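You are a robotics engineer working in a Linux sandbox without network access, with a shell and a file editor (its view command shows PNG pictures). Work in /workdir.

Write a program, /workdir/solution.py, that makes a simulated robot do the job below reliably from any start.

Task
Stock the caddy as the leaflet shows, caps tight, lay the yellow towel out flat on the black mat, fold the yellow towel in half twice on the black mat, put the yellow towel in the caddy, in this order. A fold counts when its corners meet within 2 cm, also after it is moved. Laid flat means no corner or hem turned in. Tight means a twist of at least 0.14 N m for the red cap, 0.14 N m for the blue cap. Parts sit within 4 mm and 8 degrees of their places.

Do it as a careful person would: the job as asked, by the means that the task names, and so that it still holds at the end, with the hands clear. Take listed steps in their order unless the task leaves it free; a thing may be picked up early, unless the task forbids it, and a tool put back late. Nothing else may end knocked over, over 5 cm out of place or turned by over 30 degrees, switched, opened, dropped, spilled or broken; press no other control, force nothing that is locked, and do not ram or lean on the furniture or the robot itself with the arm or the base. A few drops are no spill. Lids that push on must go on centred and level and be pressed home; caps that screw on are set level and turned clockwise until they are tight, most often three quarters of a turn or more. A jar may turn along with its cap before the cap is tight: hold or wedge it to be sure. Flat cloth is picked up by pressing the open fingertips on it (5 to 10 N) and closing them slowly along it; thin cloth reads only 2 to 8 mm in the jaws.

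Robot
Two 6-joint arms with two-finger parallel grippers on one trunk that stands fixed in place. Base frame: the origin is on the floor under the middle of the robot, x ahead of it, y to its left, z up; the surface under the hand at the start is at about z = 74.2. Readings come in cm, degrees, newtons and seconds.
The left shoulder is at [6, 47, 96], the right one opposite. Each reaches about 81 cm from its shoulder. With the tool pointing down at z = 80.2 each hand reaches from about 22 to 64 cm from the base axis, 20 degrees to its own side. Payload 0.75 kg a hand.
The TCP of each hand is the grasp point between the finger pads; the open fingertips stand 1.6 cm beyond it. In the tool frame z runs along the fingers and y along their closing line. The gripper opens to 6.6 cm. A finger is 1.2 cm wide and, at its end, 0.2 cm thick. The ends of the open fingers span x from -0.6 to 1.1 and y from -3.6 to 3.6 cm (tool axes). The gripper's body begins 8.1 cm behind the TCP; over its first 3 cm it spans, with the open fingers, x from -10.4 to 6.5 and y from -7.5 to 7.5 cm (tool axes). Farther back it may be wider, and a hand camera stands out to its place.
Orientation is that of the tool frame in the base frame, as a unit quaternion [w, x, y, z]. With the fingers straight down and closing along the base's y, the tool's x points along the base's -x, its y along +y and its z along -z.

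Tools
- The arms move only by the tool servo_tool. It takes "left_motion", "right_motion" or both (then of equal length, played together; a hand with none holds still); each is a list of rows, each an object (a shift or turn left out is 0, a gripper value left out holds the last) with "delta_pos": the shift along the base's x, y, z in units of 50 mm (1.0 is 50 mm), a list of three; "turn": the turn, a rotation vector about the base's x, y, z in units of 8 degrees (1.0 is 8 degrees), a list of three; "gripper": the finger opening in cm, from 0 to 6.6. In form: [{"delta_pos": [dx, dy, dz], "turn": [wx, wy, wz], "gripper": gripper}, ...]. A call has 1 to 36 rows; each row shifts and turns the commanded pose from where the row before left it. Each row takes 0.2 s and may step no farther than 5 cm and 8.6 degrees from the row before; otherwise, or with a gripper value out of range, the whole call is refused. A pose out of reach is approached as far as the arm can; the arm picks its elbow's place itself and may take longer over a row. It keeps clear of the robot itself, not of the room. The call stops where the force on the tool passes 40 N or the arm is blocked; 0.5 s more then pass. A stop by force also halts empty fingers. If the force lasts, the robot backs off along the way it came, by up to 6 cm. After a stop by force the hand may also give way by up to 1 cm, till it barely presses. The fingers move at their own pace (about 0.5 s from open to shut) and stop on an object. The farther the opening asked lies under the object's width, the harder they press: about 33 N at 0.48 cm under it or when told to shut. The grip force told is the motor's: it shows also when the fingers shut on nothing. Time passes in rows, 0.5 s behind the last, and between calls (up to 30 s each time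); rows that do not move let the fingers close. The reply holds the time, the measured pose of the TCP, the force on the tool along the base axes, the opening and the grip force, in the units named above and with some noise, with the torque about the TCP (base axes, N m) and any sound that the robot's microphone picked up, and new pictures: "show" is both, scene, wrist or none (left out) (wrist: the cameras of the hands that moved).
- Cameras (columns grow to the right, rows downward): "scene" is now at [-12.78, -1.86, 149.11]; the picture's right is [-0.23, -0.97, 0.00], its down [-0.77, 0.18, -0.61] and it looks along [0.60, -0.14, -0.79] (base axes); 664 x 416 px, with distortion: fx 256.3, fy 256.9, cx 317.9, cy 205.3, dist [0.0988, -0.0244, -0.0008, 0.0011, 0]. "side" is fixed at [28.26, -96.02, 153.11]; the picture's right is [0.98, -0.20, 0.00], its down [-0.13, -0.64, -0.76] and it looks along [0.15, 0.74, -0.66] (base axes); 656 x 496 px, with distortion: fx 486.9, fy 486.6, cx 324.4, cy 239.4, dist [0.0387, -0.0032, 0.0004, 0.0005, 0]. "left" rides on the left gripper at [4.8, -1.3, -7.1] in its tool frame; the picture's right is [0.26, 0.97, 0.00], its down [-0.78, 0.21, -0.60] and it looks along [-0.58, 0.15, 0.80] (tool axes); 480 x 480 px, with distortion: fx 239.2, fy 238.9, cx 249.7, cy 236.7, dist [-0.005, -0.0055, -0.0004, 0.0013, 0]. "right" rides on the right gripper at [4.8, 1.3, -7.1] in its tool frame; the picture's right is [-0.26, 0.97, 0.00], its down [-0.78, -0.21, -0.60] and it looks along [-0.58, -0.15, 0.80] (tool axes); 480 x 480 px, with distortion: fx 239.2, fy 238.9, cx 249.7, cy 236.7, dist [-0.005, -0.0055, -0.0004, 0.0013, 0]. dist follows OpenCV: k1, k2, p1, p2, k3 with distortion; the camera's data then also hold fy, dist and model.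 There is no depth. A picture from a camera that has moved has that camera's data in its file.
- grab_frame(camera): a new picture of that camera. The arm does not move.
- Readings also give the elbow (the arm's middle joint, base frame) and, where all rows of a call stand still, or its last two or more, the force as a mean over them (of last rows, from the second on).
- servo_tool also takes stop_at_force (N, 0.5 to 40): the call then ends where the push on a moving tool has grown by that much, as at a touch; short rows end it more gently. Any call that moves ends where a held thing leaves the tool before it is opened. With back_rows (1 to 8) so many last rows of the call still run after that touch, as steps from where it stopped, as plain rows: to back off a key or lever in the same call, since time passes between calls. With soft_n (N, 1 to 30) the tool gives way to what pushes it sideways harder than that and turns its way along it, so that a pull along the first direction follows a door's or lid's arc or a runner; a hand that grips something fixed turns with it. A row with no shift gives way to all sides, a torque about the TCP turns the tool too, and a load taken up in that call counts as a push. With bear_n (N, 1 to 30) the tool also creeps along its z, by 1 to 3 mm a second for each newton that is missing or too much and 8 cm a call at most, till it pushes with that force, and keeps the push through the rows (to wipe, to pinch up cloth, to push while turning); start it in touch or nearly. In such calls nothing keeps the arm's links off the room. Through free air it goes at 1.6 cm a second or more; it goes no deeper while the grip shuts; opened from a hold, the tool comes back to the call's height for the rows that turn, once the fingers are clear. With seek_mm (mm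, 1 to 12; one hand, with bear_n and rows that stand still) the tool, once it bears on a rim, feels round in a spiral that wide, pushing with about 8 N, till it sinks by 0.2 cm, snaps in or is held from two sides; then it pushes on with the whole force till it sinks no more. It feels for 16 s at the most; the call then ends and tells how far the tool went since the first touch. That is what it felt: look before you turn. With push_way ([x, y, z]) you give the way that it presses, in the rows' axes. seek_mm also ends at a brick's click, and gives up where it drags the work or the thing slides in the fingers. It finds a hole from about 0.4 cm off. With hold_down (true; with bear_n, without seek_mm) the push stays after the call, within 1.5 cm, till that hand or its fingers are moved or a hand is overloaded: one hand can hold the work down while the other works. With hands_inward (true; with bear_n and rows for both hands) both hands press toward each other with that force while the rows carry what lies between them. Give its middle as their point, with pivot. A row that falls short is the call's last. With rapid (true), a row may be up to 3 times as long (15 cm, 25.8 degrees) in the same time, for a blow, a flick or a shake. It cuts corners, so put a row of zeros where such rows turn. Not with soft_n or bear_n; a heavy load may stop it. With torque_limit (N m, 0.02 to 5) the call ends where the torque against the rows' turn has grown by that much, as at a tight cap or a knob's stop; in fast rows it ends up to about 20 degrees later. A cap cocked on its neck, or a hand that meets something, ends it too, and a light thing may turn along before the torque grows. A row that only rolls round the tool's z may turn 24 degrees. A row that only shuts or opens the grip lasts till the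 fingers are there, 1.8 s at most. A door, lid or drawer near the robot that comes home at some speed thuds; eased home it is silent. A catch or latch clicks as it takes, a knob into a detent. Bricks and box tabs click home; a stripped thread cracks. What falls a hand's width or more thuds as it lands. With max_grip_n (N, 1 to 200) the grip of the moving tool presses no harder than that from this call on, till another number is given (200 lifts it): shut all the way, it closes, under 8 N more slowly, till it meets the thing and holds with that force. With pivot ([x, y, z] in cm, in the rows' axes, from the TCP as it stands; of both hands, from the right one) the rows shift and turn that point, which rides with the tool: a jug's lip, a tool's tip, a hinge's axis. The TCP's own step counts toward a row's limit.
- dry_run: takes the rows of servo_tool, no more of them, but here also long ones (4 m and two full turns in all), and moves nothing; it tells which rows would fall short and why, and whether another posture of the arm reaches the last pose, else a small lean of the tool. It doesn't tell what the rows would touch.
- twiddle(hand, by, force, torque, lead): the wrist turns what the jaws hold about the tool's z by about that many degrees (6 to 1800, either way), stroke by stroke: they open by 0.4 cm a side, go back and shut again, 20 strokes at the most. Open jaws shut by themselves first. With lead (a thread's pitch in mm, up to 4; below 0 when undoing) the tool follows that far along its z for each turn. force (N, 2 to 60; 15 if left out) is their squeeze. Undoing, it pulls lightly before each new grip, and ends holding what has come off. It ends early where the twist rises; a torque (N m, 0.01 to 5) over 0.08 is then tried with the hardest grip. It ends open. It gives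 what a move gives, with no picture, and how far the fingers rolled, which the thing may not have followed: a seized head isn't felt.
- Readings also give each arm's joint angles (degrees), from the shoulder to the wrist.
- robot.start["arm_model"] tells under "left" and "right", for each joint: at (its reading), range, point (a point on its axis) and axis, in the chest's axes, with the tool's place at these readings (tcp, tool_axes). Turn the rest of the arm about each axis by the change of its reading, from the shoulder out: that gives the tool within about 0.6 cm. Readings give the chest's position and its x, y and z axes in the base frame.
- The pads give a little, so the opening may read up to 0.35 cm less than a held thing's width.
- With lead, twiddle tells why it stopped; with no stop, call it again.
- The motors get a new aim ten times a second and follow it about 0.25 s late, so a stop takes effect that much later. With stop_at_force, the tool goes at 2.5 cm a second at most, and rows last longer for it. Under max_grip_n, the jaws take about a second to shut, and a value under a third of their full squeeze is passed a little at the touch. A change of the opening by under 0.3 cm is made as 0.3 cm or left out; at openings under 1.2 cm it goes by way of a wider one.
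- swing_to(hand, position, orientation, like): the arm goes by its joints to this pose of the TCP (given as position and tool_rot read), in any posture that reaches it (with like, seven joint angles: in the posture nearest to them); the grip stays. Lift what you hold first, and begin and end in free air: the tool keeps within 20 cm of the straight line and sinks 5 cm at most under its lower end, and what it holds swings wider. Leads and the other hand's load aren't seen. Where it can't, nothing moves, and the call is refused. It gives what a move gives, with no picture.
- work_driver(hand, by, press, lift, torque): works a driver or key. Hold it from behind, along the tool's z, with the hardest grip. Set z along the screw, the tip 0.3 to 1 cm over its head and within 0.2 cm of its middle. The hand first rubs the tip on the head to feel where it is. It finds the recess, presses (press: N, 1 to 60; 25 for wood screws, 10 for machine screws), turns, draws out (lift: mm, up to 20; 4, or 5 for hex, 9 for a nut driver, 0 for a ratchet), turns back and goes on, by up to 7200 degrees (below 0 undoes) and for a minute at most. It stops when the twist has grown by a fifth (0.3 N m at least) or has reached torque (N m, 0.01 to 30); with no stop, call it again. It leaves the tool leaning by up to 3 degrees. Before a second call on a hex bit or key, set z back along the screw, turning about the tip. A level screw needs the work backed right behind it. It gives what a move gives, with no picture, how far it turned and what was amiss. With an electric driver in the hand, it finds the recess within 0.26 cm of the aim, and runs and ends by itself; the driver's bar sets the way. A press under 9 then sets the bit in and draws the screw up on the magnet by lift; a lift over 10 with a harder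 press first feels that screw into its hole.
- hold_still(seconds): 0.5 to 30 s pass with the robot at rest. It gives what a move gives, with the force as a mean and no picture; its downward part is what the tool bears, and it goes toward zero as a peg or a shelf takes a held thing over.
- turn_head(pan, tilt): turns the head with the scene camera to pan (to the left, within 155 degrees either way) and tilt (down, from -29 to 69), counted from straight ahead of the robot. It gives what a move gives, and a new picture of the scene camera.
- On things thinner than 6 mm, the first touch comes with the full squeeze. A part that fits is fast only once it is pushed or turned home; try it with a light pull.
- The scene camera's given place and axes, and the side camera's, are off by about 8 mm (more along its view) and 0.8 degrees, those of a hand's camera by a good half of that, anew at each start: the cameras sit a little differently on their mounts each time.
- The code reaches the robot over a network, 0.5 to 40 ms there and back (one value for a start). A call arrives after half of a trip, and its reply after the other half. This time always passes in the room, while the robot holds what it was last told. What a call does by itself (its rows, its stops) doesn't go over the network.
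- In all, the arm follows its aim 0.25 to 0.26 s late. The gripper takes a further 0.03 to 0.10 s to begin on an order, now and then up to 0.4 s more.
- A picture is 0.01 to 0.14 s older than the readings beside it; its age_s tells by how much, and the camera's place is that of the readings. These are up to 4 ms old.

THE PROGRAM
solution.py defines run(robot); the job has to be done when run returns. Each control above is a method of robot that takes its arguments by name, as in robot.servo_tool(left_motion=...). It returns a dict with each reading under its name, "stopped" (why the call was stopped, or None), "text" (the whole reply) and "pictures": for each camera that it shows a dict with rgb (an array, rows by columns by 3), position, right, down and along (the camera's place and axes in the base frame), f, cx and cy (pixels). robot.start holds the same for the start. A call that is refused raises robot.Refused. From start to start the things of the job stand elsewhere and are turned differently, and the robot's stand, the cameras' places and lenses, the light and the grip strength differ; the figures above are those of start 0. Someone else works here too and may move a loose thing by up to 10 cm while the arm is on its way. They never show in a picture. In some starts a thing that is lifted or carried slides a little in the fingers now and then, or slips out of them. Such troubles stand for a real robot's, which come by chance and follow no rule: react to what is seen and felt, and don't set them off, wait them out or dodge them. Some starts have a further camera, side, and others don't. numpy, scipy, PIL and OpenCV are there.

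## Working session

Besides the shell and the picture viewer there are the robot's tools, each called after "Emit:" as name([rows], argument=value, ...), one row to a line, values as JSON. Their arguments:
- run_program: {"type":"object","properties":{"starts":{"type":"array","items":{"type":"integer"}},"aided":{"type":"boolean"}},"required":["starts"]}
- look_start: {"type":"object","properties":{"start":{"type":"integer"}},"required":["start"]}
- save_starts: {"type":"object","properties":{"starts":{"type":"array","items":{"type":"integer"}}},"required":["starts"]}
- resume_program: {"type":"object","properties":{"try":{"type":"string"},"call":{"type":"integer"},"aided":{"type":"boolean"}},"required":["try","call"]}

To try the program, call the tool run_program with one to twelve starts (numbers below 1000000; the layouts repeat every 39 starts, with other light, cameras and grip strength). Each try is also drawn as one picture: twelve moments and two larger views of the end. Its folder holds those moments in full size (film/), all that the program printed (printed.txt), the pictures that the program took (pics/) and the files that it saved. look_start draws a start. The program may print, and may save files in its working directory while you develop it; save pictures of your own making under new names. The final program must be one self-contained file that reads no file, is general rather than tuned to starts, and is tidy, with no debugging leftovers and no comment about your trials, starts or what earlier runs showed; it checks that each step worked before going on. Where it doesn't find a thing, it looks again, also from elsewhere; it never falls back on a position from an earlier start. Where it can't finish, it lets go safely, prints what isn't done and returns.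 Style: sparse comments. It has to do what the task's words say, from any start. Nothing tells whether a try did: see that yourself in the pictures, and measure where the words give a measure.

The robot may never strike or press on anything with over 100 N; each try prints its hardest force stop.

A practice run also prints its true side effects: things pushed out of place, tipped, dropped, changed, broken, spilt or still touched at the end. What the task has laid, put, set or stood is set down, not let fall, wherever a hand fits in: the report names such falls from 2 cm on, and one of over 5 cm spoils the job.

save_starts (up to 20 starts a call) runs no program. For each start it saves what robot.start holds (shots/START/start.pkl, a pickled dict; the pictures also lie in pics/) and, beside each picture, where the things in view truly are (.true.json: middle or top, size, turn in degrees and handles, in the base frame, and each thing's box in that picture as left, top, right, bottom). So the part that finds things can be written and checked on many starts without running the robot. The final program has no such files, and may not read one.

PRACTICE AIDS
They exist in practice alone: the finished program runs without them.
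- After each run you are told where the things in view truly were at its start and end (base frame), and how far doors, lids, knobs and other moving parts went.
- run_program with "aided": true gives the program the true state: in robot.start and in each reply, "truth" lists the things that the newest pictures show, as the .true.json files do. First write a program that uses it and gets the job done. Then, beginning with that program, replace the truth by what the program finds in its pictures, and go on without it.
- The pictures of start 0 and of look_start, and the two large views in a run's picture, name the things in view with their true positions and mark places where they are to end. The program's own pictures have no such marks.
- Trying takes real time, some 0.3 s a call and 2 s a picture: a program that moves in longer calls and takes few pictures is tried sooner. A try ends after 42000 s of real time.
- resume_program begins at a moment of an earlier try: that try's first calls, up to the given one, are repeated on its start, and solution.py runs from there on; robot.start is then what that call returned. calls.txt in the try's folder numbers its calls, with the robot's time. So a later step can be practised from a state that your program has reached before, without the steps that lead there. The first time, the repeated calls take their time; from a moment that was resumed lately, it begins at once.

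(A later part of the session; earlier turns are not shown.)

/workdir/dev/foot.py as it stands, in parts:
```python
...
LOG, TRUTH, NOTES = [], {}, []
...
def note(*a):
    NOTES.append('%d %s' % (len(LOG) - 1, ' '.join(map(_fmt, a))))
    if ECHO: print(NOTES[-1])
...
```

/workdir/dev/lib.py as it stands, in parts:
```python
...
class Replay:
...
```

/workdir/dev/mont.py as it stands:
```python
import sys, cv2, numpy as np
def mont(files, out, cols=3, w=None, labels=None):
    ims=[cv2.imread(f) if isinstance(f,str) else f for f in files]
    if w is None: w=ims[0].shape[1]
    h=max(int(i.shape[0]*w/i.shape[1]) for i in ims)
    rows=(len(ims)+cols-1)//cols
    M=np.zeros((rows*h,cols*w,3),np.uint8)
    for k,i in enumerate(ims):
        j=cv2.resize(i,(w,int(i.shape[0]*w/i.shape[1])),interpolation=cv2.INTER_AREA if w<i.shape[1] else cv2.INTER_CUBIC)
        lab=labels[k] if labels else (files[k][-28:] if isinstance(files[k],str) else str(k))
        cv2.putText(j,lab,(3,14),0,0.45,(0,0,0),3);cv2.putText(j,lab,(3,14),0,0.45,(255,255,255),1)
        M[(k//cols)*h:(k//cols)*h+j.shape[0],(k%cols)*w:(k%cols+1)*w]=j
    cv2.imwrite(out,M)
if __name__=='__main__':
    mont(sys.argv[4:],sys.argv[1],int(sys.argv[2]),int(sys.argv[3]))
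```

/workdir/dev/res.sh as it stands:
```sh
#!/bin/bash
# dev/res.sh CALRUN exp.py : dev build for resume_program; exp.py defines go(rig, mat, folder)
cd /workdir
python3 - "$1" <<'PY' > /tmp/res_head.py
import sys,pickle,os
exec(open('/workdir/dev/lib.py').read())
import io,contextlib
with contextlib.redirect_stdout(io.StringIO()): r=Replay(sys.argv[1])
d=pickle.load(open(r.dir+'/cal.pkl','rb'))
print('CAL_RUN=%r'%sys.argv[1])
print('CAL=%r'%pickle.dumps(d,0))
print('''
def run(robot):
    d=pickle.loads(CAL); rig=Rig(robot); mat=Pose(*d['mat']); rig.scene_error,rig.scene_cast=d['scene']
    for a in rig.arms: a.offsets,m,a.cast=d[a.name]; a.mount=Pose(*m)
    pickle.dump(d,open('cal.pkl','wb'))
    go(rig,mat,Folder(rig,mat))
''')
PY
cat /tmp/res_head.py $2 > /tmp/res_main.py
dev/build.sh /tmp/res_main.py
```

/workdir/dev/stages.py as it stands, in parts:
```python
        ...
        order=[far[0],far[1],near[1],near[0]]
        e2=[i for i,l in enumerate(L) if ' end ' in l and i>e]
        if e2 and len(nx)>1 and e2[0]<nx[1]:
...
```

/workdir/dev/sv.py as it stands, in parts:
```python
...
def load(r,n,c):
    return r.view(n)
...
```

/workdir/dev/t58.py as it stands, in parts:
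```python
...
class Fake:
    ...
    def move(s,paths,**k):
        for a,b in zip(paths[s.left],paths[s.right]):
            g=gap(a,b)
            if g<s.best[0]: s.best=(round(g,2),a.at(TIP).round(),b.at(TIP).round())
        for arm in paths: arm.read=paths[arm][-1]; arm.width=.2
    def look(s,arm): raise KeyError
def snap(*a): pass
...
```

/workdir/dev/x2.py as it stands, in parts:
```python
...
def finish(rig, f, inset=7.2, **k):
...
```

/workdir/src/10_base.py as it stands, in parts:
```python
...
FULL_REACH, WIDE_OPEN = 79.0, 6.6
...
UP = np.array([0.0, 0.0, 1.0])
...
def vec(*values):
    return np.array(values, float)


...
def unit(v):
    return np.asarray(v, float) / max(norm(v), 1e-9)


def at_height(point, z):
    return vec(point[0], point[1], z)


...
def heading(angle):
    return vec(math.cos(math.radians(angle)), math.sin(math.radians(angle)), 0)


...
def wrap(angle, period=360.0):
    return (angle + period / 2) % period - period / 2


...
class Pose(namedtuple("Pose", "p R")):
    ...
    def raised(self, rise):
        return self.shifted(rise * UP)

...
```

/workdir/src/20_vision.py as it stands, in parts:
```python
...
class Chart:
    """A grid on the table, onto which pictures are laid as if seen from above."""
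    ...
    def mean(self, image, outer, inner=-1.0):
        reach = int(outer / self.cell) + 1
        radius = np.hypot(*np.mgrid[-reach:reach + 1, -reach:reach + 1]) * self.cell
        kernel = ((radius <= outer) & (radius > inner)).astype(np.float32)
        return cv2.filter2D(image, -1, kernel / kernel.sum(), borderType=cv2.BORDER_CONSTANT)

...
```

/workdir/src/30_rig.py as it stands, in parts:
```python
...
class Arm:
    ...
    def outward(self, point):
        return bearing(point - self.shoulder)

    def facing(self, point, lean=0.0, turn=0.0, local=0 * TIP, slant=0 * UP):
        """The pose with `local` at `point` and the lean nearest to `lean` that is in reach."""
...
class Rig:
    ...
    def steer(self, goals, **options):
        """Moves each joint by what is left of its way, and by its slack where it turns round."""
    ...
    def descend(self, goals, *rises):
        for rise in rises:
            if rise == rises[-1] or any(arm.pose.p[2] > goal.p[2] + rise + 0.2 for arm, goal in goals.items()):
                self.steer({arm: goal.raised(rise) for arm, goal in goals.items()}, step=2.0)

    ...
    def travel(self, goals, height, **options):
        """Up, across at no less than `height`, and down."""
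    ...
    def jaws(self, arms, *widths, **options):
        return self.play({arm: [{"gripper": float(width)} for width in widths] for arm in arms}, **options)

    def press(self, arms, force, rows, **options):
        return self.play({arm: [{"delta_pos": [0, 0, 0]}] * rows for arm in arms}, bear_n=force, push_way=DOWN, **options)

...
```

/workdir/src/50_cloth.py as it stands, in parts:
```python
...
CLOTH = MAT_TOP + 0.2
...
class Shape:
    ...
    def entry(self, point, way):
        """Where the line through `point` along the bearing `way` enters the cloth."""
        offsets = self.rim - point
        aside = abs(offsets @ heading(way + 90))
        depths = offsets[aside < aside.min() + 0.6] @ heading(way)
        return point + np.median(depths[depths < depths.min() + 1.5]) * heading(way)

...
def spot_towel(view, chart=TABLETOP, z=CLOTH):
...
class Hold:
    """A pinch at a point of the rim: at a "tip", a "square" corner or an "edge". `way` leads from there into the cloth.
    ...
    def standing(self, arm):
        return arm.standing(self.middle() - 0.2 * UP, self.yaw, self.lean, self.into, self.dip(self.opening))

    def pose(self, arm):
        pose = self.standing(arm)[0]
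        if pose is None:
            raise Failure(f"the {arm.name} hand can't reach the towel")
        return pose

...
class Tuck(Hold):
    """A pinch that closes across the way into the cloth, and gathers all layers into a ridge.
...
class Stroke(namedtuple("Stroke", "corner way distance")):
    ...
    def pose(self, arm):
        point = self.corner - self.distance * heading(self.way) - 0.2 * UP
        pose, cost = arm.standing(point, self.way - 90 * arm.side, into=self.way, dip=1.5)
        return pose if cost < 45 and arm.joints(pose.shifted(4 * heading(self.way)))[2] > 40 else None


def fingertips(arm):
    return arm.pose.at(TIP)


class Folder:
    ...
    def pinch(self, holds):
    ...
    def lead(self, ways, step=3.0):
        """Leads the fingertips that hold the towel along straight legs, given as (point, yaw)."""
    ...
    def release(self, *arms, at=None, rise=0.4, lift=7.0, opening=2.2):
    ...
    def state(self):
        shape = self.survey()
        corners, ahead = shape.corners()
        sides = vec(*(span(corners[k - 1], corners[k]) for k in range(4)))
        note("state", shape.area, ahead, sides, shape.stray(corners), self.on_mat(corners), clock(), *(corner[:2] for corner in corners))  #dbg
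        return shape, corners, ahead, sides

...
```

View /workdir/v/a.png

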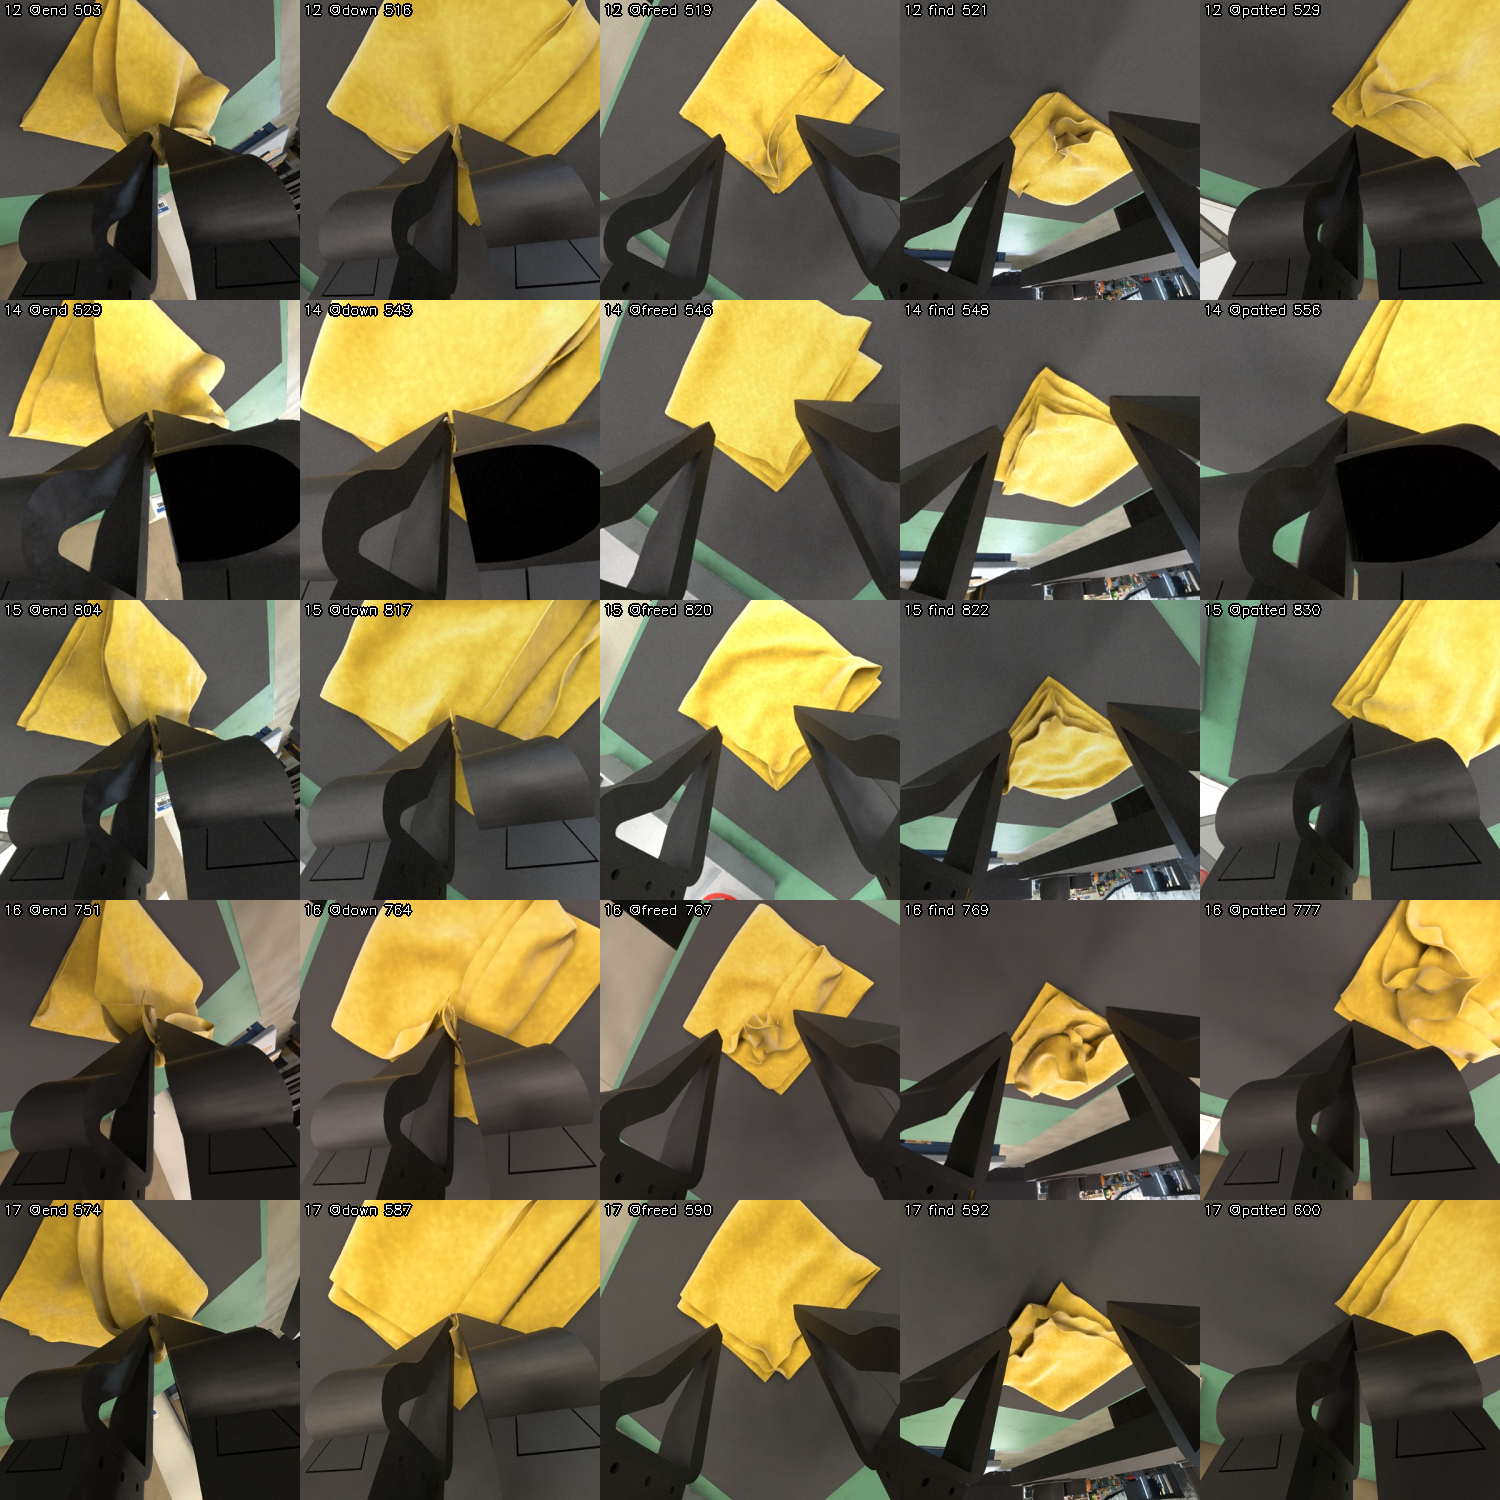

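```bash
cd /workdir
for r in 029 030 031 033; do ls -d runs/${r}_*; grep -E "^[0-9]+ (@|grip|find)" runs/${r}_*/notes.txt | cut -c1-170; done; python3 - <<'EOF'
import json
t=[t for t in json.load(open('/workdir/shots/0/pics/000_scene.true.json'))['things'] if 'towel' in t['name']]
print(t)
EOF
```

```text
runs/029_start10
1 @survey 290.69 open 0.26 top 76.7 own [[51.2,-15.3,75.1],[52.1,-15.4,75.7],[50.7,-16.1,74.5],[51.4,-16.6,74.4]]
3 find [35.71 -11.99 74.40] [-0.91 -0.11 0.00] -4.54 182.32
10 @shut right open 0.24 top 77.0 own [[50.8,-15.6,75.1],[51.9,-15.5,75.7],[50.6,-16.2,74.5],[51.4,-16.6,74.4]]
11 grip [3.37 0.52 0.00] 0.81 16.50
14 @hang  open 0.23 top 92.6 own [[43.4,-33.5,78.3],[43.8,-20.9,74.4],[31.4,-19.5,74.3],[43.1,-38.8,75.7]]
17 @laid  open 0.33 top 79.5 own [[45.3,-39.4,74.9],[46.0,-28.4,74.4],[32.6,-24.7,74.3],[43.0,-38.5,75.0]]
20 @down right open 0.34 top 79.1 own [[45.3,-39.5,74.9],[45.9,-28.4,75.1],[32.2,-25.3,74.3],[43.0,-38.5,74.9]]
23 @freed right open 0.35 top 79.2 own [[45.3,-39.4,74.9],[46.0,-28.9,74.3],[32.2,-25.3,74.3],[43.0,-38.5,74.9]]
25 @survey 389.12 open 0.35 top 79.2 own [[45.3,-39.4,74.9],[46.0,-28.9,74.3],[32.2,-25.3,74.3],[43.0,-38.5,74.9]]
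runs/030_start10
1 @survey 290.69 open 0.26 top 76.7 own [[51.2,-15.3,75.1],[52.1,-15.4,75.7],[50.7,-16.1,74.5],[51.4,-16.6,74.4]]
3 find [35.62 -12.00 74.40] [-1.00 -0.13 0.00] -4.91 181.76
10 @shut right open 0.23 top 77.4 own [[50.9,-15.5,75.0],[51.9,-15.6,75.5],[50.7,-16.1,74.5],[51.4,-16.6,74.3]]
11 grip [4.82 0.71 0.00] 0.33 27.00
14 @swung  open 0.23 top 79.3 own [[48.5,-12.6,75.3],[48.7,-11.5,75.4],[48.8,-12.7,74.6],[49.3,-13.2,74.3]]
17 @rim  open 0.2 top 83.5 own [[43.7,-24.6,75.2],[43.6,-23.4,75.7],[44.1,-24.6,74.5],[44.1,-23.7,74.4]]
20 @on  open 0.2 top 84.6 own [[43.5,-30.3,75.5],[43.4,-29.0,75.5],[45.3,-31.2,74.3],[43.7,-29.7,74.3]]
23 @off  open 0.19 top 84.7 own [[44.0,-37.4,75.1],[44.0,-36.3,75.7],[46.3,-37.3,74.5],[43.7,-35.9,74.5]]
26 @laid  open 0.23 top 79.9 own [[44.0,-37.4,75.1],[43.9,-36.3,75.7],[46.2,-37.2,74.5],[43.6,-35.9,74.6]]
29 @down right open 0.24 top 78.4 own [[44.0,-37.4,75.1],[43.9,-36.2,75.7],[46.2,-37.0,74.5],[43.6,-35.9,74.5]]
32 @freed right open 0.25 top 78.2 own [[44.0,-37.3,75.1],[43.9,-36.2,75.7],[46.2,-37.0,74.5],[43.6,-35.9,74.5]]
34 @survey 272.81 open 0.25 top 78.2 own [[44.0,-37.3,75.1],[43.9,-36.2,75.7],[46.2,-37.0,74.5],[43.6,-35.9,74.5]]
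runs/031_start10
1 @survey 290.69 open 0.26 top 76.7 own [[51.2,-15.3,75.1],[52.1,-15.4,75.7],[50.7,-16.1,74.5],[51.4,-16.6,74.4]]
3 find [35.62 -12.00 74.40] [-1.00 -0.13 0.00] -4.93 181.76
10 @shut right open 0.22 top 77.5 own [[50.9,-15.6,75.0],[52.0,-15.6,75.5],[50.7,-16.1,74.5],[51.4,-16.6,74.3]]
11 grip [4.92 0.59 0.00] 0.33 31.10
14 @up  open 0.09 top 93.3 own [[43.8,-18.8,78.7],[44.7,-18.8,77.7],[42.5,-18.7,77.2],[40.4,-15.8,76.6]]
17 @hang  open 0.09 top 91.6 own [[42.6,-35.3,76.8],[42.3,-34.2,76.1],[42.1,-37.4,75.2],[39.8,-38.6,74.8]]
20 @laid  open 0.22 top 79.4 own [[43.1,-37.2,76.2],[42.8,-35.8,76.0],[42.0,-37.7,74.5],[40.1,-38.2,74.7]]
23 @down right open 0.22 top 78.0 own [[43.2,-37.4,76.2],[42.8,-36.0,76.0],[42.0,-37.7,74.5],[40.1,-38.2,74.7]]
26 @freed right open 0.23 top 78.5 own [[43.2,-37.2,76.1],[42.8,-35.9,75.9],[41.9,-37.7,74.5],[40.1,-38.2,74.6]]
28 @survey 248.25 open 0.23 top 78.5 own [[43.2,-37.2,76.1],[42.8,-35.9,75.9],[41.9,-37.7,74.5],[40.1,-38.2,74.6]]
runs/033_start10
1 @survey 290.69 open 0.26 top 76.7 own [[51.2,-15.3,75.1],[52.1,-15.4,75.7],[50.7,-16.1,74.5],[51.4,-16.6,74.4]]
3 find [36.00 -2.85 74.40] [0.50 0.90 0.00] -7.81 120.30
10 @shut right open 0.24 top 76.6 own [[51.4,-15.9,74.9],[52.5,-16.0,75.4],[50.9,-16.4,74.5],[51.4,-16.6,74.3]]
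11 grip [4.05 -3.13 0.00] 0.33 12.00
14 @up  open 0.1 top 100.8 own [[42.6,-10.7,81.3],[43.9,-10.6,80.5],[40.1,-9.2,80.3],[39.6,-9.1,79.7]]
17 @hang  open 0.11 top 96.6 own [[44.7,-39.2,77.1],[44.6,-37.7,76.3],[42.9,-41.4,75.8],[43.9,-42.4,75.4]]
20 @laid  open 0.18 top 78.7 own [[44.8,-42.8,75.7],[44.8,-41.2,75.7],[43.4,-41.4,74.6],[43.1,-43.7,74.5]]
23 @down right open 0.19 top 79.0 own [[44.7,-42.7,75.7],[44.7,-41.1,75.8],[43.3,-41.4,74.6],[43.1,-43.7,74.5]]
26 @freed right open 0.21 top 78.9 own [[44.8,-42.8,75.6],[44.8,-41.1,75.6],[43.3,-41.4,74.6],[43.1,-43.7,74.5]]
28 @survey 240.00 open 0.21 top 78.8 own [[44.8,-42.8,75.6],[44.8,-41.1,75.6],[43.3,-41.4,74.5],[43.1,-43.7,74.5]]
[{'name': 'yellow towel', 'centre': [53.1, 29.8, 76.1], 'corners': [[47.2, 19.0, 74.1], [60.9, 27.5, 74.7], [55.8, 44.0, 74.1], [52.6, 42.9, 75.6]], 'top_z': 80.7, 'own_corners': [[47.7, 30.5, 74.1], [47.2, 19.0, 74.1], [52.9, 20.0, 75.8], [55.8, 44.0, 74.1]], 'lies_open': 0.2, 'box': [147, 190, 222, 222]}]
```

```bash
cd /workdir && cat dev/wv.py; python3 - <<'EOF'
exec(open('/workdir/dev/lib.py').read())
fs=[];lab=[]
for s,ns in ((12,(463,478,534)),(14,(500,515,561)),(15,(775,790,835))):
    r=Replay(f'048_start{s}')
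    for n in ns:
        fs.append([f for (k,c),f in r.files.items() if k==n][0]); lab.append(f'{s} {n}')
mont(fs,'v/a.png',3,480,lab)
EOF
```

```text
# usage: wv.py run_start n n n ... : raw pictures of these calls
exec(open('/workdir/dev/lib.py').read())
r=Replay(sys.argv[1]); fs=[];lab=[]
for a in sys.argv[2:]:
    for (n,c),f in r.files.items():
        if n==int(a): fs.append(f); lab.append(f'{n} {c}')
mont(fs,'v/a.png',int(os.environ.get('C',4)),int(os.environ.get('W',400)),lab)
```

View /workdir/v/a.png

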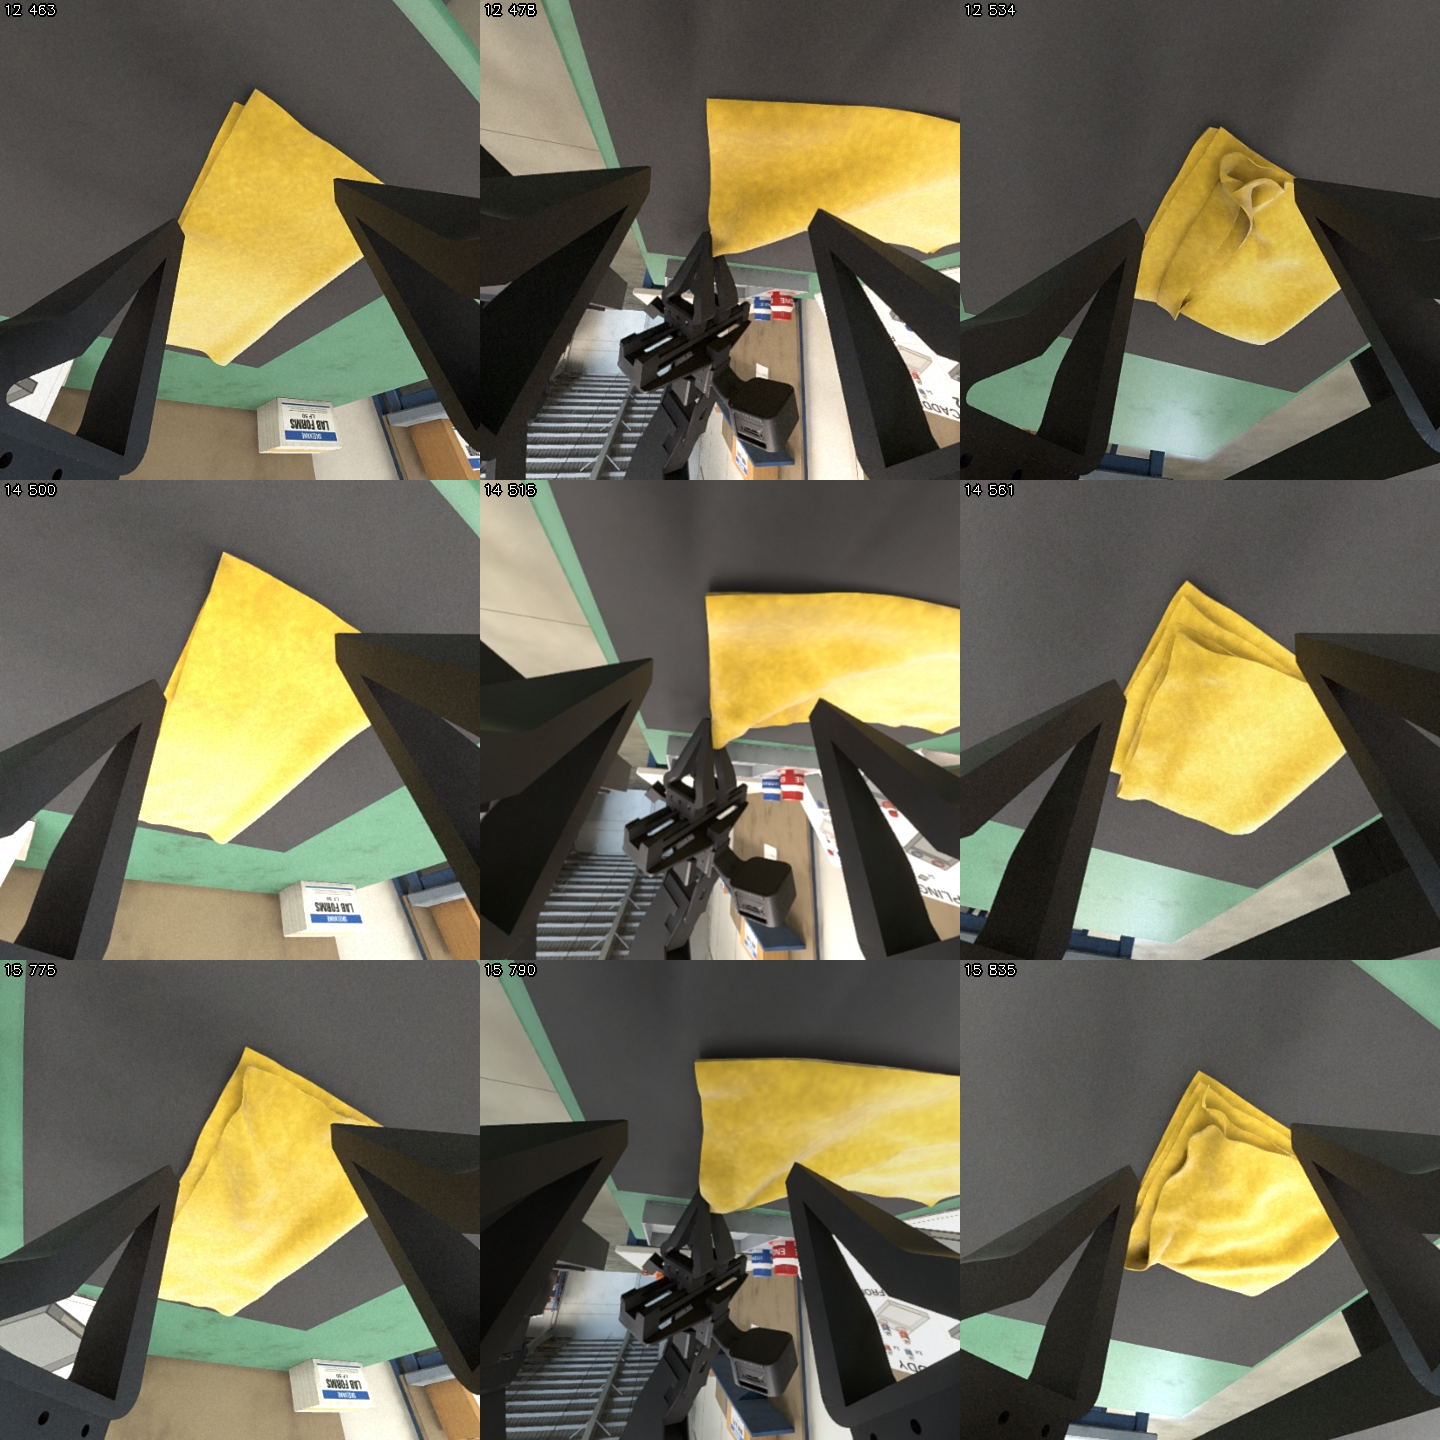

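```bash
cd /workdir && for r in 041 042; do python3 dev/stages.py $r 2>&1 | cut -c1-210; done; sed -i "s/if ' end ' in l and i>e/if (' end ' in l or '@end' in l) and i>e/" dev/stages.py; python3 dev/stages.py 048 | cut -c1-170
```

```text
7: flat@411 0.99 | f1 near [0.9 0.3] far [0.4 0.5] | f2@529 18.5 [-2.  -3.8][-1.7 -3.5][-15.1   9.3] z76.2 | peel 7.8 [0.5 4.6 8.7 2.1] | end 26.0
9: flat@506 0.98 | f1 near [0. 0.] far [-0.7  0.8] | f2@624 20.1 [-1.6  0. ][ 0.8 -1. ][-16.3   9.5] z76.2 | peel 0.0 [7.6 7.4 6.5 1.7] | end 20.0
22: flat@633 0.99 | f1 near [-1.1  0.1] far [-0.7 -1.4] | f2@753 22.2 [-3.  -4.7][-2.9 -4.1][-19.9   9.7] z74.8 | peel 0.6 [4.8 6.1 7.4 0.3] | end 21.8
24: flat@423 1.0 | f1 near [-1.   0.1] far [-0.7 -0.4] | f2@541 17.0 [-2.1 -2.9][-0.7 -3.3][-15.9   4.4] z78.5 | peel 4.7 [0.3 6.  9.4 4.5] | end 24.8
27: flat@415 0.99 | f1 near [ 0.4 -0.5] far [-0.5 -0.4] | f2@531 1.8 [-0.6 -0.4][-0.9 -1. ][-1.2 -1.4] z76.0 | peel 9.5 [0.3 5.5 7.4 7.8] | end 17.9
32: flat@430 0.98 | f1 near [-0.7  0.3] far [-0.3 -0.6] | f2@548 20.1 [-2.3 -1.8][-1.6 -1.1][-17.9   9.1] z76.5 | peel 10.9 [0.4 4.2 7.4 2.1] | end 20.2
33: flat@604 0.99 | f1 near [0.1 0.5] far [0.1 0.3] | f2@723 1.9 [0.6 0.2][0.6 0.1][-1.3 -0.1] z75.1 | peel 0.2 [5.3 7.4 8.4 8.2] | end 5.2
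34: flat@609 1.0 | f1 near [-0.1 -1.4] far [-0.7 -1. ] | f2@727 3.1 [-0.8 -1.3][ 0.9 -0.3][-2.2  0. ] z75.3 | peel 0.0 [6.2 7.5 7.  7.5] | end 2.5
35: flat@412 1.0 | f1 near [0.7 0.5] far [ 0.1 -0.1] | f2@530 14.1 [-0.3 -0.1][-1.2  1.3][-12.7   6.2] z78.1 | peel 10.0 [0.3 5.7 9.2 3.5] | end 24.6
36: flat@488 0.99 | f1 near [1.1 0.1] far [-0.2  0.2] | f2@606 1.4 [-0.3  0.1][-1.4 -0.2][-0.9 -0.4] z75.6 | peel 10.1 [0.3 6.2 7.8 9.3] | end 23.6
37: flat@484 0.97 | f1 near [ 0.2 -0.6] far [-0.1  0.1] | f2@599 0.9 [-0.1 -0.3][-0.1 -0.8][-0.6 -0.1] z76.0 | peel 0.0 [6.1 7.1 7.2 9. ] | end 1.6
38: flat@484 0.99 | f1 near [ 0.2 -0.1] far [-0.1  0.5] | f2@604 21.6 [-4.2 -5.6][-4.6 -6.6][-20.1   7.8] z74.4
0: flat@582 0.97 | f1 near [-0.5  0.4] far [-0.7 -0.1] | f2@716 2.2 [-0.1  0. ][1.9 0.2][-0.1 -0.6] z76.3 | peel 0.0 [5.4 5.5 7.1 7. ] | end 2.0
1: flat@414 1.0 | f1 near [-0.4  0.2] far [-0.8  0.7] | f2@550 11.2 [-2.5 -1.6][-0.1 -1.3][-10.8   1.9] z76.4 | peel 0.0 [5.2 5.6 4.9 3.6] | end 26.3
2: flat@397 0.95 | f1 near [0.2 0.2] far [-0.7 -1. ] | f2@532 1.6 [-0.4 -1.1][ 0.4 -1.2][-1.1 -0.8] z76.2 | peel 0.0 [5.3 6.1 6.  7.4] | end 2.8
3:
5: flat@430 0.97 | f1 near [-0.3  1.3] far [-0.7  1.1] | f2@566 5.1 [-4.8 -1.8][-3.4  2.2][-2.8 -0.2] z75.3 | peel 0.0 [6.2 4.6 6.  6.5] | end 33.1
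10: flat@419 0.98 | f1 near [ 0.3 -0.3] far [-0.1  0.3] | f2@554 4.2 [-2.  -2.3][ 2.1 -1.2][-0.5 -1. ] z75.6 | peel 0.1 [0.6 0.5 5.1 5.9] | end 18.5
11: flat@423 0.99 | f1 near [0.7 0.5] far [0.4 0.5] | f2@559 6.5 [-2.6 -3.2][2.3 1. ][-0.8  0.7] z75.8
16:
20: flat@401 0.99 | f1 near [ 0.7 -0.7] far [0.1 0.6] | f2@536 2.0 [-1.2 -1.1][ 0.8 -1.5][-1.1 -1.1] z75.5 | peel 0.0 [5.5 5.7 4.9 7.9] | end 4.7
28:
29: flat@429 0.97 | f1 near [ 0.3 -0.4] far [-0.8  1.6] | f2@564 12.4 [-2.5 -0.9][-0.3 -1.6][-12.    2.5] z75.7 | peel 0.0 [5.6 5.2 7.6 1.8] | end 22.2
31: flat@634 0.99 | f1 near [-0.2  0.8] far [-1.3  2.1] | f2@769 3.6 [-1.8  1.8][ 1.2 -0.2][-0.8 -0.5] z76.3 | peel 0.0 [5.4 5.1 7.2 7.3] | end 4.7
3: flat@389 0.99 | f1 near [0.4 0.2] far [-0.5  0.1] | f2@516 4.2 [-2.1 -1.4][0.8 1.7][-0.1  1.5] z75.7 | peel 0.0 [5.6 6.3 6.2 7.7]
7: flat@425 0.99 | f1 near [ 0.2 -0.5] far [0.  0.9] | f2@541 1.5 [-0.1  0.5][0.9 0.9][-0.4  1.4] z75.2 | peel 0.0 [5.5 7.5 7.3 9.4]
8: flat@403 1.0 | f1 near [0.3 0.6] far [-0.1  0.6] | f2@519 3.4 [0.1 0.6][0.3 2.4][-1.   3.3] z77.1 | peel 0.0 [ 7.2  7.8  7.5 10.6]
12: flat@405 1.0 | f1 near [-1.2  0.5] far [-0.5 -0.4] | f2@531 3.3 [-0.6 -0.3][-1.8  2.2][-2.3  2.3] z77.5 | peel 8.1 [1.1 5.7 8.3 2.4]
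13:
14: flat@441 0.98 | f1 near [-0.3 -0.2] far [-0.5  0.7] | f2@558 2.6 [-0.1  0.8][-0.4  2.2][-0.6  2.5] z74.9 | peel 0.0 [7.5 6.7 8.2 7.9]
15: flat@717 0.97 | f1 near [0.4 0.4] far [-1.1  0.3] | f2@832 3.0 [-0.2  0.4][-0.8  0.3][-1.4  2.6] z76.2 | peel 0.0 [6.1 7.9 8.3 8.7]
16: flat@663 0.96 | f1 near [ 0.4 -1. ] far [-1.4 -0.1] | f2@779 10.1 [-1.7 -0.1][-8.1  5.8][-6.8  7.5] z79.5 | peel 0.0 [5.1 5.9 1.3 0.8]
17: flat@486 0.96 | f1 near [-0.4 -0.7] far [-0.6 -3.1] | f2@602 3.7 [-1.1 -3.5][ 0.1 -1.2][-1.  -1.1] z76.4 | peel 0.2 [1.3 5.7 7.3 9. ]
28: flat@512 0.98 | f1 near [-0.3 -2.4] far [-0.9 -2. ] | f2@629 6.7 [-3.6 -3.9][0.6 0.1][-3.   2.8] z76.1
30: flat@549 0.98 | f1 near [1.  0.3] far [0.1 0.1] | f2@664 3.8 [0.3 0.1][-0.7  3.7][-2.6  1.5] z77.4 | peel 0.0 [6.  6.5 7.7 9.6]
31: flat@412 0.98 | f1 near [-0.4  0.5] far [-1.4  1. ] | f2@527 5.8 [-1.2  1.1][2.7 1.2][-3.1  1.5] z77.7 | peel 0.0 [5.5 6.8 6.1 9.4]
```

```bash
cd /workdir && cat dev/x2.py | head -40; ls dev/e2*; cat dev/e23_.py; head -5 runs/044_start10/notes.txt; grep -nE "^4(6|7)[0-9] " runs/042_start10/notes.txt | cut -c1-200
```

```text
def watch(rig, tag):
    rig.picture("left"); rig.picture("right"); note("@" + tag, "right", towel())

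def flip(self, corners, ahead, psi=-90):
    rig, (left, right) = self.rig, self.rig.arms
    along, across = heading(ahead), heading(ahead + 90)
    holds = {right: Tuck(corners[0], ahead + 45, "stack", 2.4, WIDE_OPEN, 2),
             left: Hold(corners[3], ahead - 45, "tip", ahead, 2.4, -1.0 * across, ahead - 90, 1, 33)}
    holds[left].step = 0.3
    self.pinch({right: holds[right]})
    self.slants[right] = 34 * across
    self.lead({right: [(at_height(self.held[right][0], CLOTH + 3), ahead + 45)]})
    snap(rig, right, "leant")
    self.pinch({left: holds[left]})
    self.slants[left] = -self.slants[right]
    apart = max((holds[left].point + holds[left].grip - self.held[right][0]) @ across - 1, 10.0)
    draw = (max(self.near + 5, 33) - np.mean(corners, 0)[0]) * along
    mark, spine = Hold(corners[1] + draw, ahead + 135, "square"), np.mean(corners, 0) + draw
    start = at_height(self.held[right][0] + ((spine - self.held[right][0]) @ along) * along, CLOTH)

    def over(point, k):
        return {left: [(point + apart * across, ahead - 90)], right: [(point, ahead + 45 + k * psi)]}

    for by, height, k in ((-10.5, 10.5, 0), (-5, 12, 0.2), (1, 12, 0.6), (TOWEL / 2 - 7.5, 6.5, 1)):
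        self.lead(over(start + by * along + height * UP, k), 2.0)
        if height < 11: watch(rig, "over")
    mark.find(rig.look(right))
    note("end", mark.point, holds[right].grip, apart)
    self.lead(over(mark.point + 4.0 * heading(mark.way) + 3.5 * UP, 1), 1.5)
    self.release(left, rise=1.6, lift=5.0)
    self.guide({left: fingertips(left) + vec(-4, 8, 5)})
    rig.travel({left: left.facing(mark.point + vec(-15, 19, 13), 24)}, 0, grip=WIDE_OPEN)
    watch(rig, "M1")
    return mark.point

def land(self, mark, ahead, psi=-90, lean=30, rise=2.0, inset=4.0, opening=5.0):
    rig, right = self.rig, self.rig.right
    self.slants = {right: lean * heading(ahead + 135)}
    end = mark + inset * heading(ahead + 135)
    self.lead({right: [(end + 3.3 * UP, ahead + 45 + psi)]}, 1.5)
dev/e2.py
dev/e20.py
dev/e20_.py
dev/e21.py
dev/e21_.py
dev/e22.py
dev/e22_.py
dev/e23.py
dev/e23_.py
def go(rig, mat, f):
    mark, ahead = finish(rig, f)
    arm, bay, length = rig.right, upright(vec(38.2, -44.5, CADDY_FLOOR)), 19.0
    way = ahead + 135
    hold = Tuck(mark, way, "stack", 3.5, WIDE_OPEN, 4, -3); hold.slide = 2.2
    f.pinch({arm: hold})
    start = at_height(f.held[arm][0], CLOTH)
    slope, yaw = heading(-45), 135
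    f.lead({arm: [(start + heading(way) + 7 * UP, None)]}, 2.0); note("@peeled", f.left_behind(arm), towel())
    f.lead({arm: [(start + 7 * heading(way) + (length + 7) * UP, None)]}, 2.0)
    f.lead({arm: [(bay.p - 11 * slope + (length + 7) * UP, yaw)] + [(bay.p - 11 * slope + (length + 2) * UP, yaw)] * 2}, 2.0)
    snap(rig, None, "hang")
    f.lead({arm: [(bay.p + by * slope + height * UP, yaw) for by, height in ((-10, length), (-3.5, length - 2.5), (2.5, length - 7))]}, 1.5)
    snap(rig, None, "half")
    f.lead({arm: [(bay.p + by * slope + height * UP, yaw) for by, height in ((7, 7), (9, 2.5))]}, 1.5)
    let_go(f, -45, 0, 0.5)
    review(f, bay)
    rig.travel({arm: arm.standing(bay.p + 9 * slope + 8 * UP, 135, 0)[0]}, 82, grip=WIDE_OPEN)
    tip = Hold(bay.p + 11 * slope, 135); tip.find(rig.look(arm))
    for back in (2.8, 1.2):
        goal = arm.standing(tip.point - back * slope + 0.5 * UP, 45, 0)[0]
        rig.travel({arm: goal.raised(5)}, 80, grip=0)
        f.touch({arm: goal}, 8); rig.press([arm], 8, 10); snap(rig, arm, "pressed")
        rig.move({arm: [arm.pose.raised(7)]}, step=2.0); snap(rig, arm, "patted")
    print("\n".join(n[:150] for n in NOTES if n.split()[1] in ("funnel", "@funnelled", "@pressed", "@patted", "find", "@peeled")))
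1 led [46.66 -9.42 78.09] [47.02 -18.98 77.98] 0.22 0.26
4 @down left open 0.24 top 80.2 own [[50.2,-22.0,75.0],[46.9,-20.4,80.2],[46.3,-19.4,79.4],[49.9,-22.4,74.8]]
5 open [-0.12 -0.29 0.46]
7 @freed left open 0.23 top 80.2 own [[50.2,-22.0,75.0],[47.8,-21.7,80.2],[47.1,-20.7,79.4],[49.9,-22.4,74.8]]
11 @M1 right open 0.23 top 80.2 own [[50.2,-22.0,75.0],[47.8,-21.7,80.2],[47.2,-20.7,79.4],[49.9,-22.4,74.8]]
258:460 sweep 6.59 anchor slid [-0.33 0.92 0.02] 
259:461 @swept right open 0.51 top 75.6 own [[62.6,-17.6,74.8],[30.3,-19.9,75.3],[30.0,-19.7,74.3],[62.2,-18.7,75.0]]
260:463 @ironed right open 0.51 top 75.6 own [[62.1,-18.4,75.0],[30.3,-19.9,75.3],[30.0,-19.7,74.3],[62.2,-18.7,74.9]]
261:468 pressed [-0.02 -0.22 -0.42] [32.25 -15.57 74.62]
262:469 @anchored right open 0.51 top 75.6 own [[62.1,-18.4,75.0],[30.4,-19.7,75.6],[30.0,-19.7,74.3],[62.2,-18.7,74.9]]
263:470 sweep 6.59 anchor slid [-0.13 0.43 0.02] 
264:471 @swept right open 0.51 top 75.5 own [[62.1,-18.4,75.0],[30.3,-19.7,75.4],[30.0,-19.7,74.3],[62.2,-18.7,74.9]]
265:473 @ironed right open 0.51 top 75.5 own [[62.1,-18.4,75.0],[30.3,-20.0,75.4],[30.0,-19.7,74.3],[62.2,-18.7,74.9]]
266:475 @survey 566.31 open 0.51 top 75.5 own [[62.1,-18.4,75.0],[30.3,-20.0,75.4],[30.0,-19.7,74.3],[62.2,-18.7,74.9]]
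267:475 state 566.31 1.59 [15.28 32.27 15.25 33.52] 1.25 True 607.20 [31.00 -20.25] [63.25 -19.00] [63.50 -3.75] [30.00 -5.00]
```

```bash
cd /workdir && sed -n 36,120p dev/x2.py; cat dev/build.sh; cat dev/top.py
```

```text
def land(self, mark, ahead, psi=-90, lean=30, rise=2.0, inset=4.0, opening=5.0):
    rig, right = self.rig, self.rig.right
    self.slants = {right: lean * heading(ahead + 135)}
    end = mark + inset * heading(ahead + 135)
    self.lead({right: [(end + 3.3 * UP, ahead + 45 + psi)]}, 1.5)
    goal = {right: self.holding(right, at_height(end, MAT_TOP + rise), self.held[right][1])}
    rig.descend(goal, 0.0); rig.settle(goal, 0.3, 2)
    note("at", fingertips(right), end); watch(rig, "down")
    rig.jaws([right], 2.0, opening); watch(rig, "opened")
    del self.held[right]
    self.guide({right: fingertips(right) + 7 * UP}); watch(rig, "freed")
    self.slants = {}

def finish(rig, f, inset=7.2, **k):
    left, right = rig.arms; ahead = 1.6; along, across = heading(ahead), heading(ahead + 90)
    f.held = {arm: (fingertips(arm), wrap(ahead + yaw - arm.outward(fingertips(arm)))) for arm, yaw in ((left, -90), (right, -45))}
    f.slants = {right: 34 * across, left: -34 * across}
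    mark = vec(50.1, -22.3, CLOTH); point = mark + inset * heading(ahead + 135) + 3.5 * UP
    f.lead({left: [(point + 10.2 * across + 1.5 * along, ahead - 90)], right: [(point, ahead - 45)]}, 1.5)
    f.release(left, rise=1.6, lift=5.0)
    f.guide({left: fingertips(left) + vec(-4, 8, 5)})
    rig.travel({left: left.facing(mark + vec(-15, 24, 15), 28)}, 0, grip=WIDE_OPEN)
    land(f, mark, ahead, inset=inset, **k)
    return mark, ahead

def lift_stack(f, mark, ahead):
    rig, arm, way = f.rig, f.rig.right, ahead + 135
    f.pinch({arm: Tuck(mark, way, "stack", 3.5, WIDE_OPEN, 4, -3)})
    return at_height(f.held[arm][0], CLOTH), way

def let_go(f, lean_way, lean, rise, opening=5.0):
    rig, arm = f.rig, f.rig.right
    f.slants = {arm: lean * heading(lean_way)}
    goal = {arm: f.holding(arm, at_height(f.held[arm][0], CADDY_FLOOR + rise), f.held[arm][1])}
    rig.descend(goal, 0.0); note("at", fingertips(arm)); snap(rig, arm, "down")
    rig.jaws([arm], 2.0, opening); snap(rig, arm, "opened")
    del f.held[arm]
    f.guide({arm: fingertips(arm) + 9 * UP}); snap(rig, arm, "freed")
    f.slants = {}

def review(f, bay):
    rig, arm = f.rig, f.rig.right
    rig.travel({arm: arm.facing(bay.p + vec(4, 0, 0), 0, 0, vec(0, 0, 20))}, 88, grip=WIDE_OPEN); snap(rig, arm, "bay"); snap(rig, None, "end")
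    print("\n".join(n[:150] for n in NOTES if n.split()[1] in ("@shut", "@end", "FAIL", "grip")))
#!/bin/bash
# dev/build.sh [main file] -> dev build;  dev/build.sh final -> clean build
cd /workdir
if [ "$1" = final ]; then cat src/[1-9]*.py | grep -v '#dbg' > solution.py
else cat src/[1-8]*.py ${1:-src/90_main.py} dev/foot.py > solution.py; fi
python3 -c "import ast;ast.parse(open('solution.py').read())" && wc -l solution.py
# usage: top.py run_start:n,n,n ... : top-down charts of scene pictures with true corners
exec(open('/workdir/dev/lib.py').read())
ims=[];CELL=float(os.environ.get('CELL',0.2))
for a in sys.argv[1:]:
    run,ns=a.split(':'); r=Replay(run)
    if not ns[0].isdigit(): ns=','.join(l.split()[0] for l in open(r.dir+'/notes.txt') if l.split()[1:2] and l.split()[1] in ['@'+t for t in ns.split(',')])
    for n in filter(None,ns.split(',')):
        v=r.view(int(n)); s=spot_towel(v); c=s.inside.mean(0) if s else r.mat.p[:2]; ch=Chart(c-24,c+24,CELL)
        im=np.dstack([ch.lay(v,v.rgb[...,k].astype(np.float32),CLOTH) for k in (2,1,0)]); im=np.ascontiguousarray(np.clip(im,0,255).astype(np.uint8)[::-1,::-1])
        H=im.shape[0]; px=lambda p:(int(H-1-(p[1]-ch.low[1])/CELL),int(H-1-(p[0]-ch.low[0])/CELL))
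        t=TRUTH.get('yellow towel',{})
        for k,p in enumerate(t.get('own_corners',[])): cv2.circle(im,px(p),2,(0,0,255) if p[2]<75.2 else (255,0,0),-1)
        cv2.putText(im,f"{run.split('start')[1]}:{n} {t.get('lies_open')}",(3,12),0,.42,(255,255,255),1); ims.append(im)
cols=int(os.environ.get('C',6)); ims=[cv2.resize(i,ims[0].shape[1::-1]) for i in ims]; ims+=[0*ims[0]]*(-len(ims)%cols)
cv2.imwrite('/workdir/v/a.png',np.vstack([np.hstack(ims[i:i+cols]) for i in range(0,len(ims),cols)]))
```

```bash
cd /workdir && cat > dev/e24_.py <<'EOF'
def crease(f, arm, a, b, way, spots, force=12):
    rig = f.rig
    along = unit(b - a)
    probe = Hold((a + b) / 2, way, "edge")
    yaw = way if abs(wrap(way - arm.outward(probe.point))) < 110 else way + 180
    rig.travel({arm: arm.standing(probe.point + 9 * UP, yaw, 0)[0]}, 84, grip=WIDE_OPEN)
    view = rig.look(arm)
    shape = spot_towel(view, Chart(probe.point - 14, probe.point + 14, 0.1), CLOTH + 0.5)
    for s in spots:
        p = np.mean([shape.entry(a + (s + k) * along, way) for k in (-3.0, 3.0)], 0) + 0.45 * heading(way)
        goal = arm.standing(at_height(p, CLOTH + 0.2), yaw, 0)[0]
        rig.steer({arm: goal.raised(3)}, step=3.0)
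        rig.descend({arm: goal}, 1.6, 0.5)
        rig.press([arm], force, 8)
        note("creased", p, fingertips(arm) - p)
        if s == spots[0]: snap(rig, arm, "crease")
        rig.move({arm: [arm.pose.raised(3.2)]}, step=3.0)
    rig.move({arm: [arm.pose.raised(6)]}, step=3.0); snap(rig, arm, "creased")

def force(arm): return LOG[-1]["reply"][arm.name + "_finger_force"]

def carry(f, corner, way, length, first, heading_to):
    rig, arm = f.rig, f.rig.right
    hold = Tuck(corner, way, "stack", 2.4, WIDE_OPEN, 0)
    f.pinch({arm: hold})
    a = force(arm); rig.jaws([arm], 0, 0, 0, max_grip_n=32); b = force(arm); rig.jaws([arm], 0, 0, max_grip_n=200)
    note("retrigger", a, b, force(arm), arm.width)
    start, slope = at_height(f.held[arm][0], CLOTH), heading(heading_to)
    f.lead({arm: [(start + 3 * heading(way) + 8 * UP, None), (start + 10 * heading(way) + (length + 4) * UP, None)]}, 2.0)
    yaw = way + wrap(heading_to + 180 - way)
    f.lead({arm: [(first + (length + 3) * UP, yaw)] * 3}, 2.0); snap(rig, None, "hang")
    f.lead({arm: [(first + by * slope + height * UP, yaw) for by, height in ((1, length), (7.5, length - 2.5), (13.5, length - 7), (19, 7), (22, 2.5))]}, 1.5)
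    f.release(arm, rise=0.7, opening=5.0)

def go(rig, mat, f):
    mark, ahead = finish(rig, f)
    arm = rig.right
    shape, corners, ahead, sides = f.state()
    crease(f, arm, corners[3], corners[0], ahead, (4.6, 11.0, 7.8))
    crease(f, arm, corners[3], corners[2], ahead - 90, (4.6, 11.0, 7.8))
    shape, corners, ahead, sides = f.state()
    carry(f, corners[3], ahead - 45, 20, vec(52, -24, CLOTH), 135)
    rig.travel({arm: arm.facing(vec(44, -16, CLOTH), 0, 0, vec(0, 0, 20))}, 88, grip=WIDE_OPEN); snap(rig, arm, "landed")
    f.state()
    print("\n".join(n[:150] for n in NOTES if n.split()[1] in ("@survey", "@hang", "@creased", "creased", "retrigger", "FAIL", "grip", "@shut")))
EOF
cat dev/x2.py dev/e24_.py > dev/e24.py && dev/res.sh 042_start10 dev/e24.py
```

```text
1861 solution.py
```

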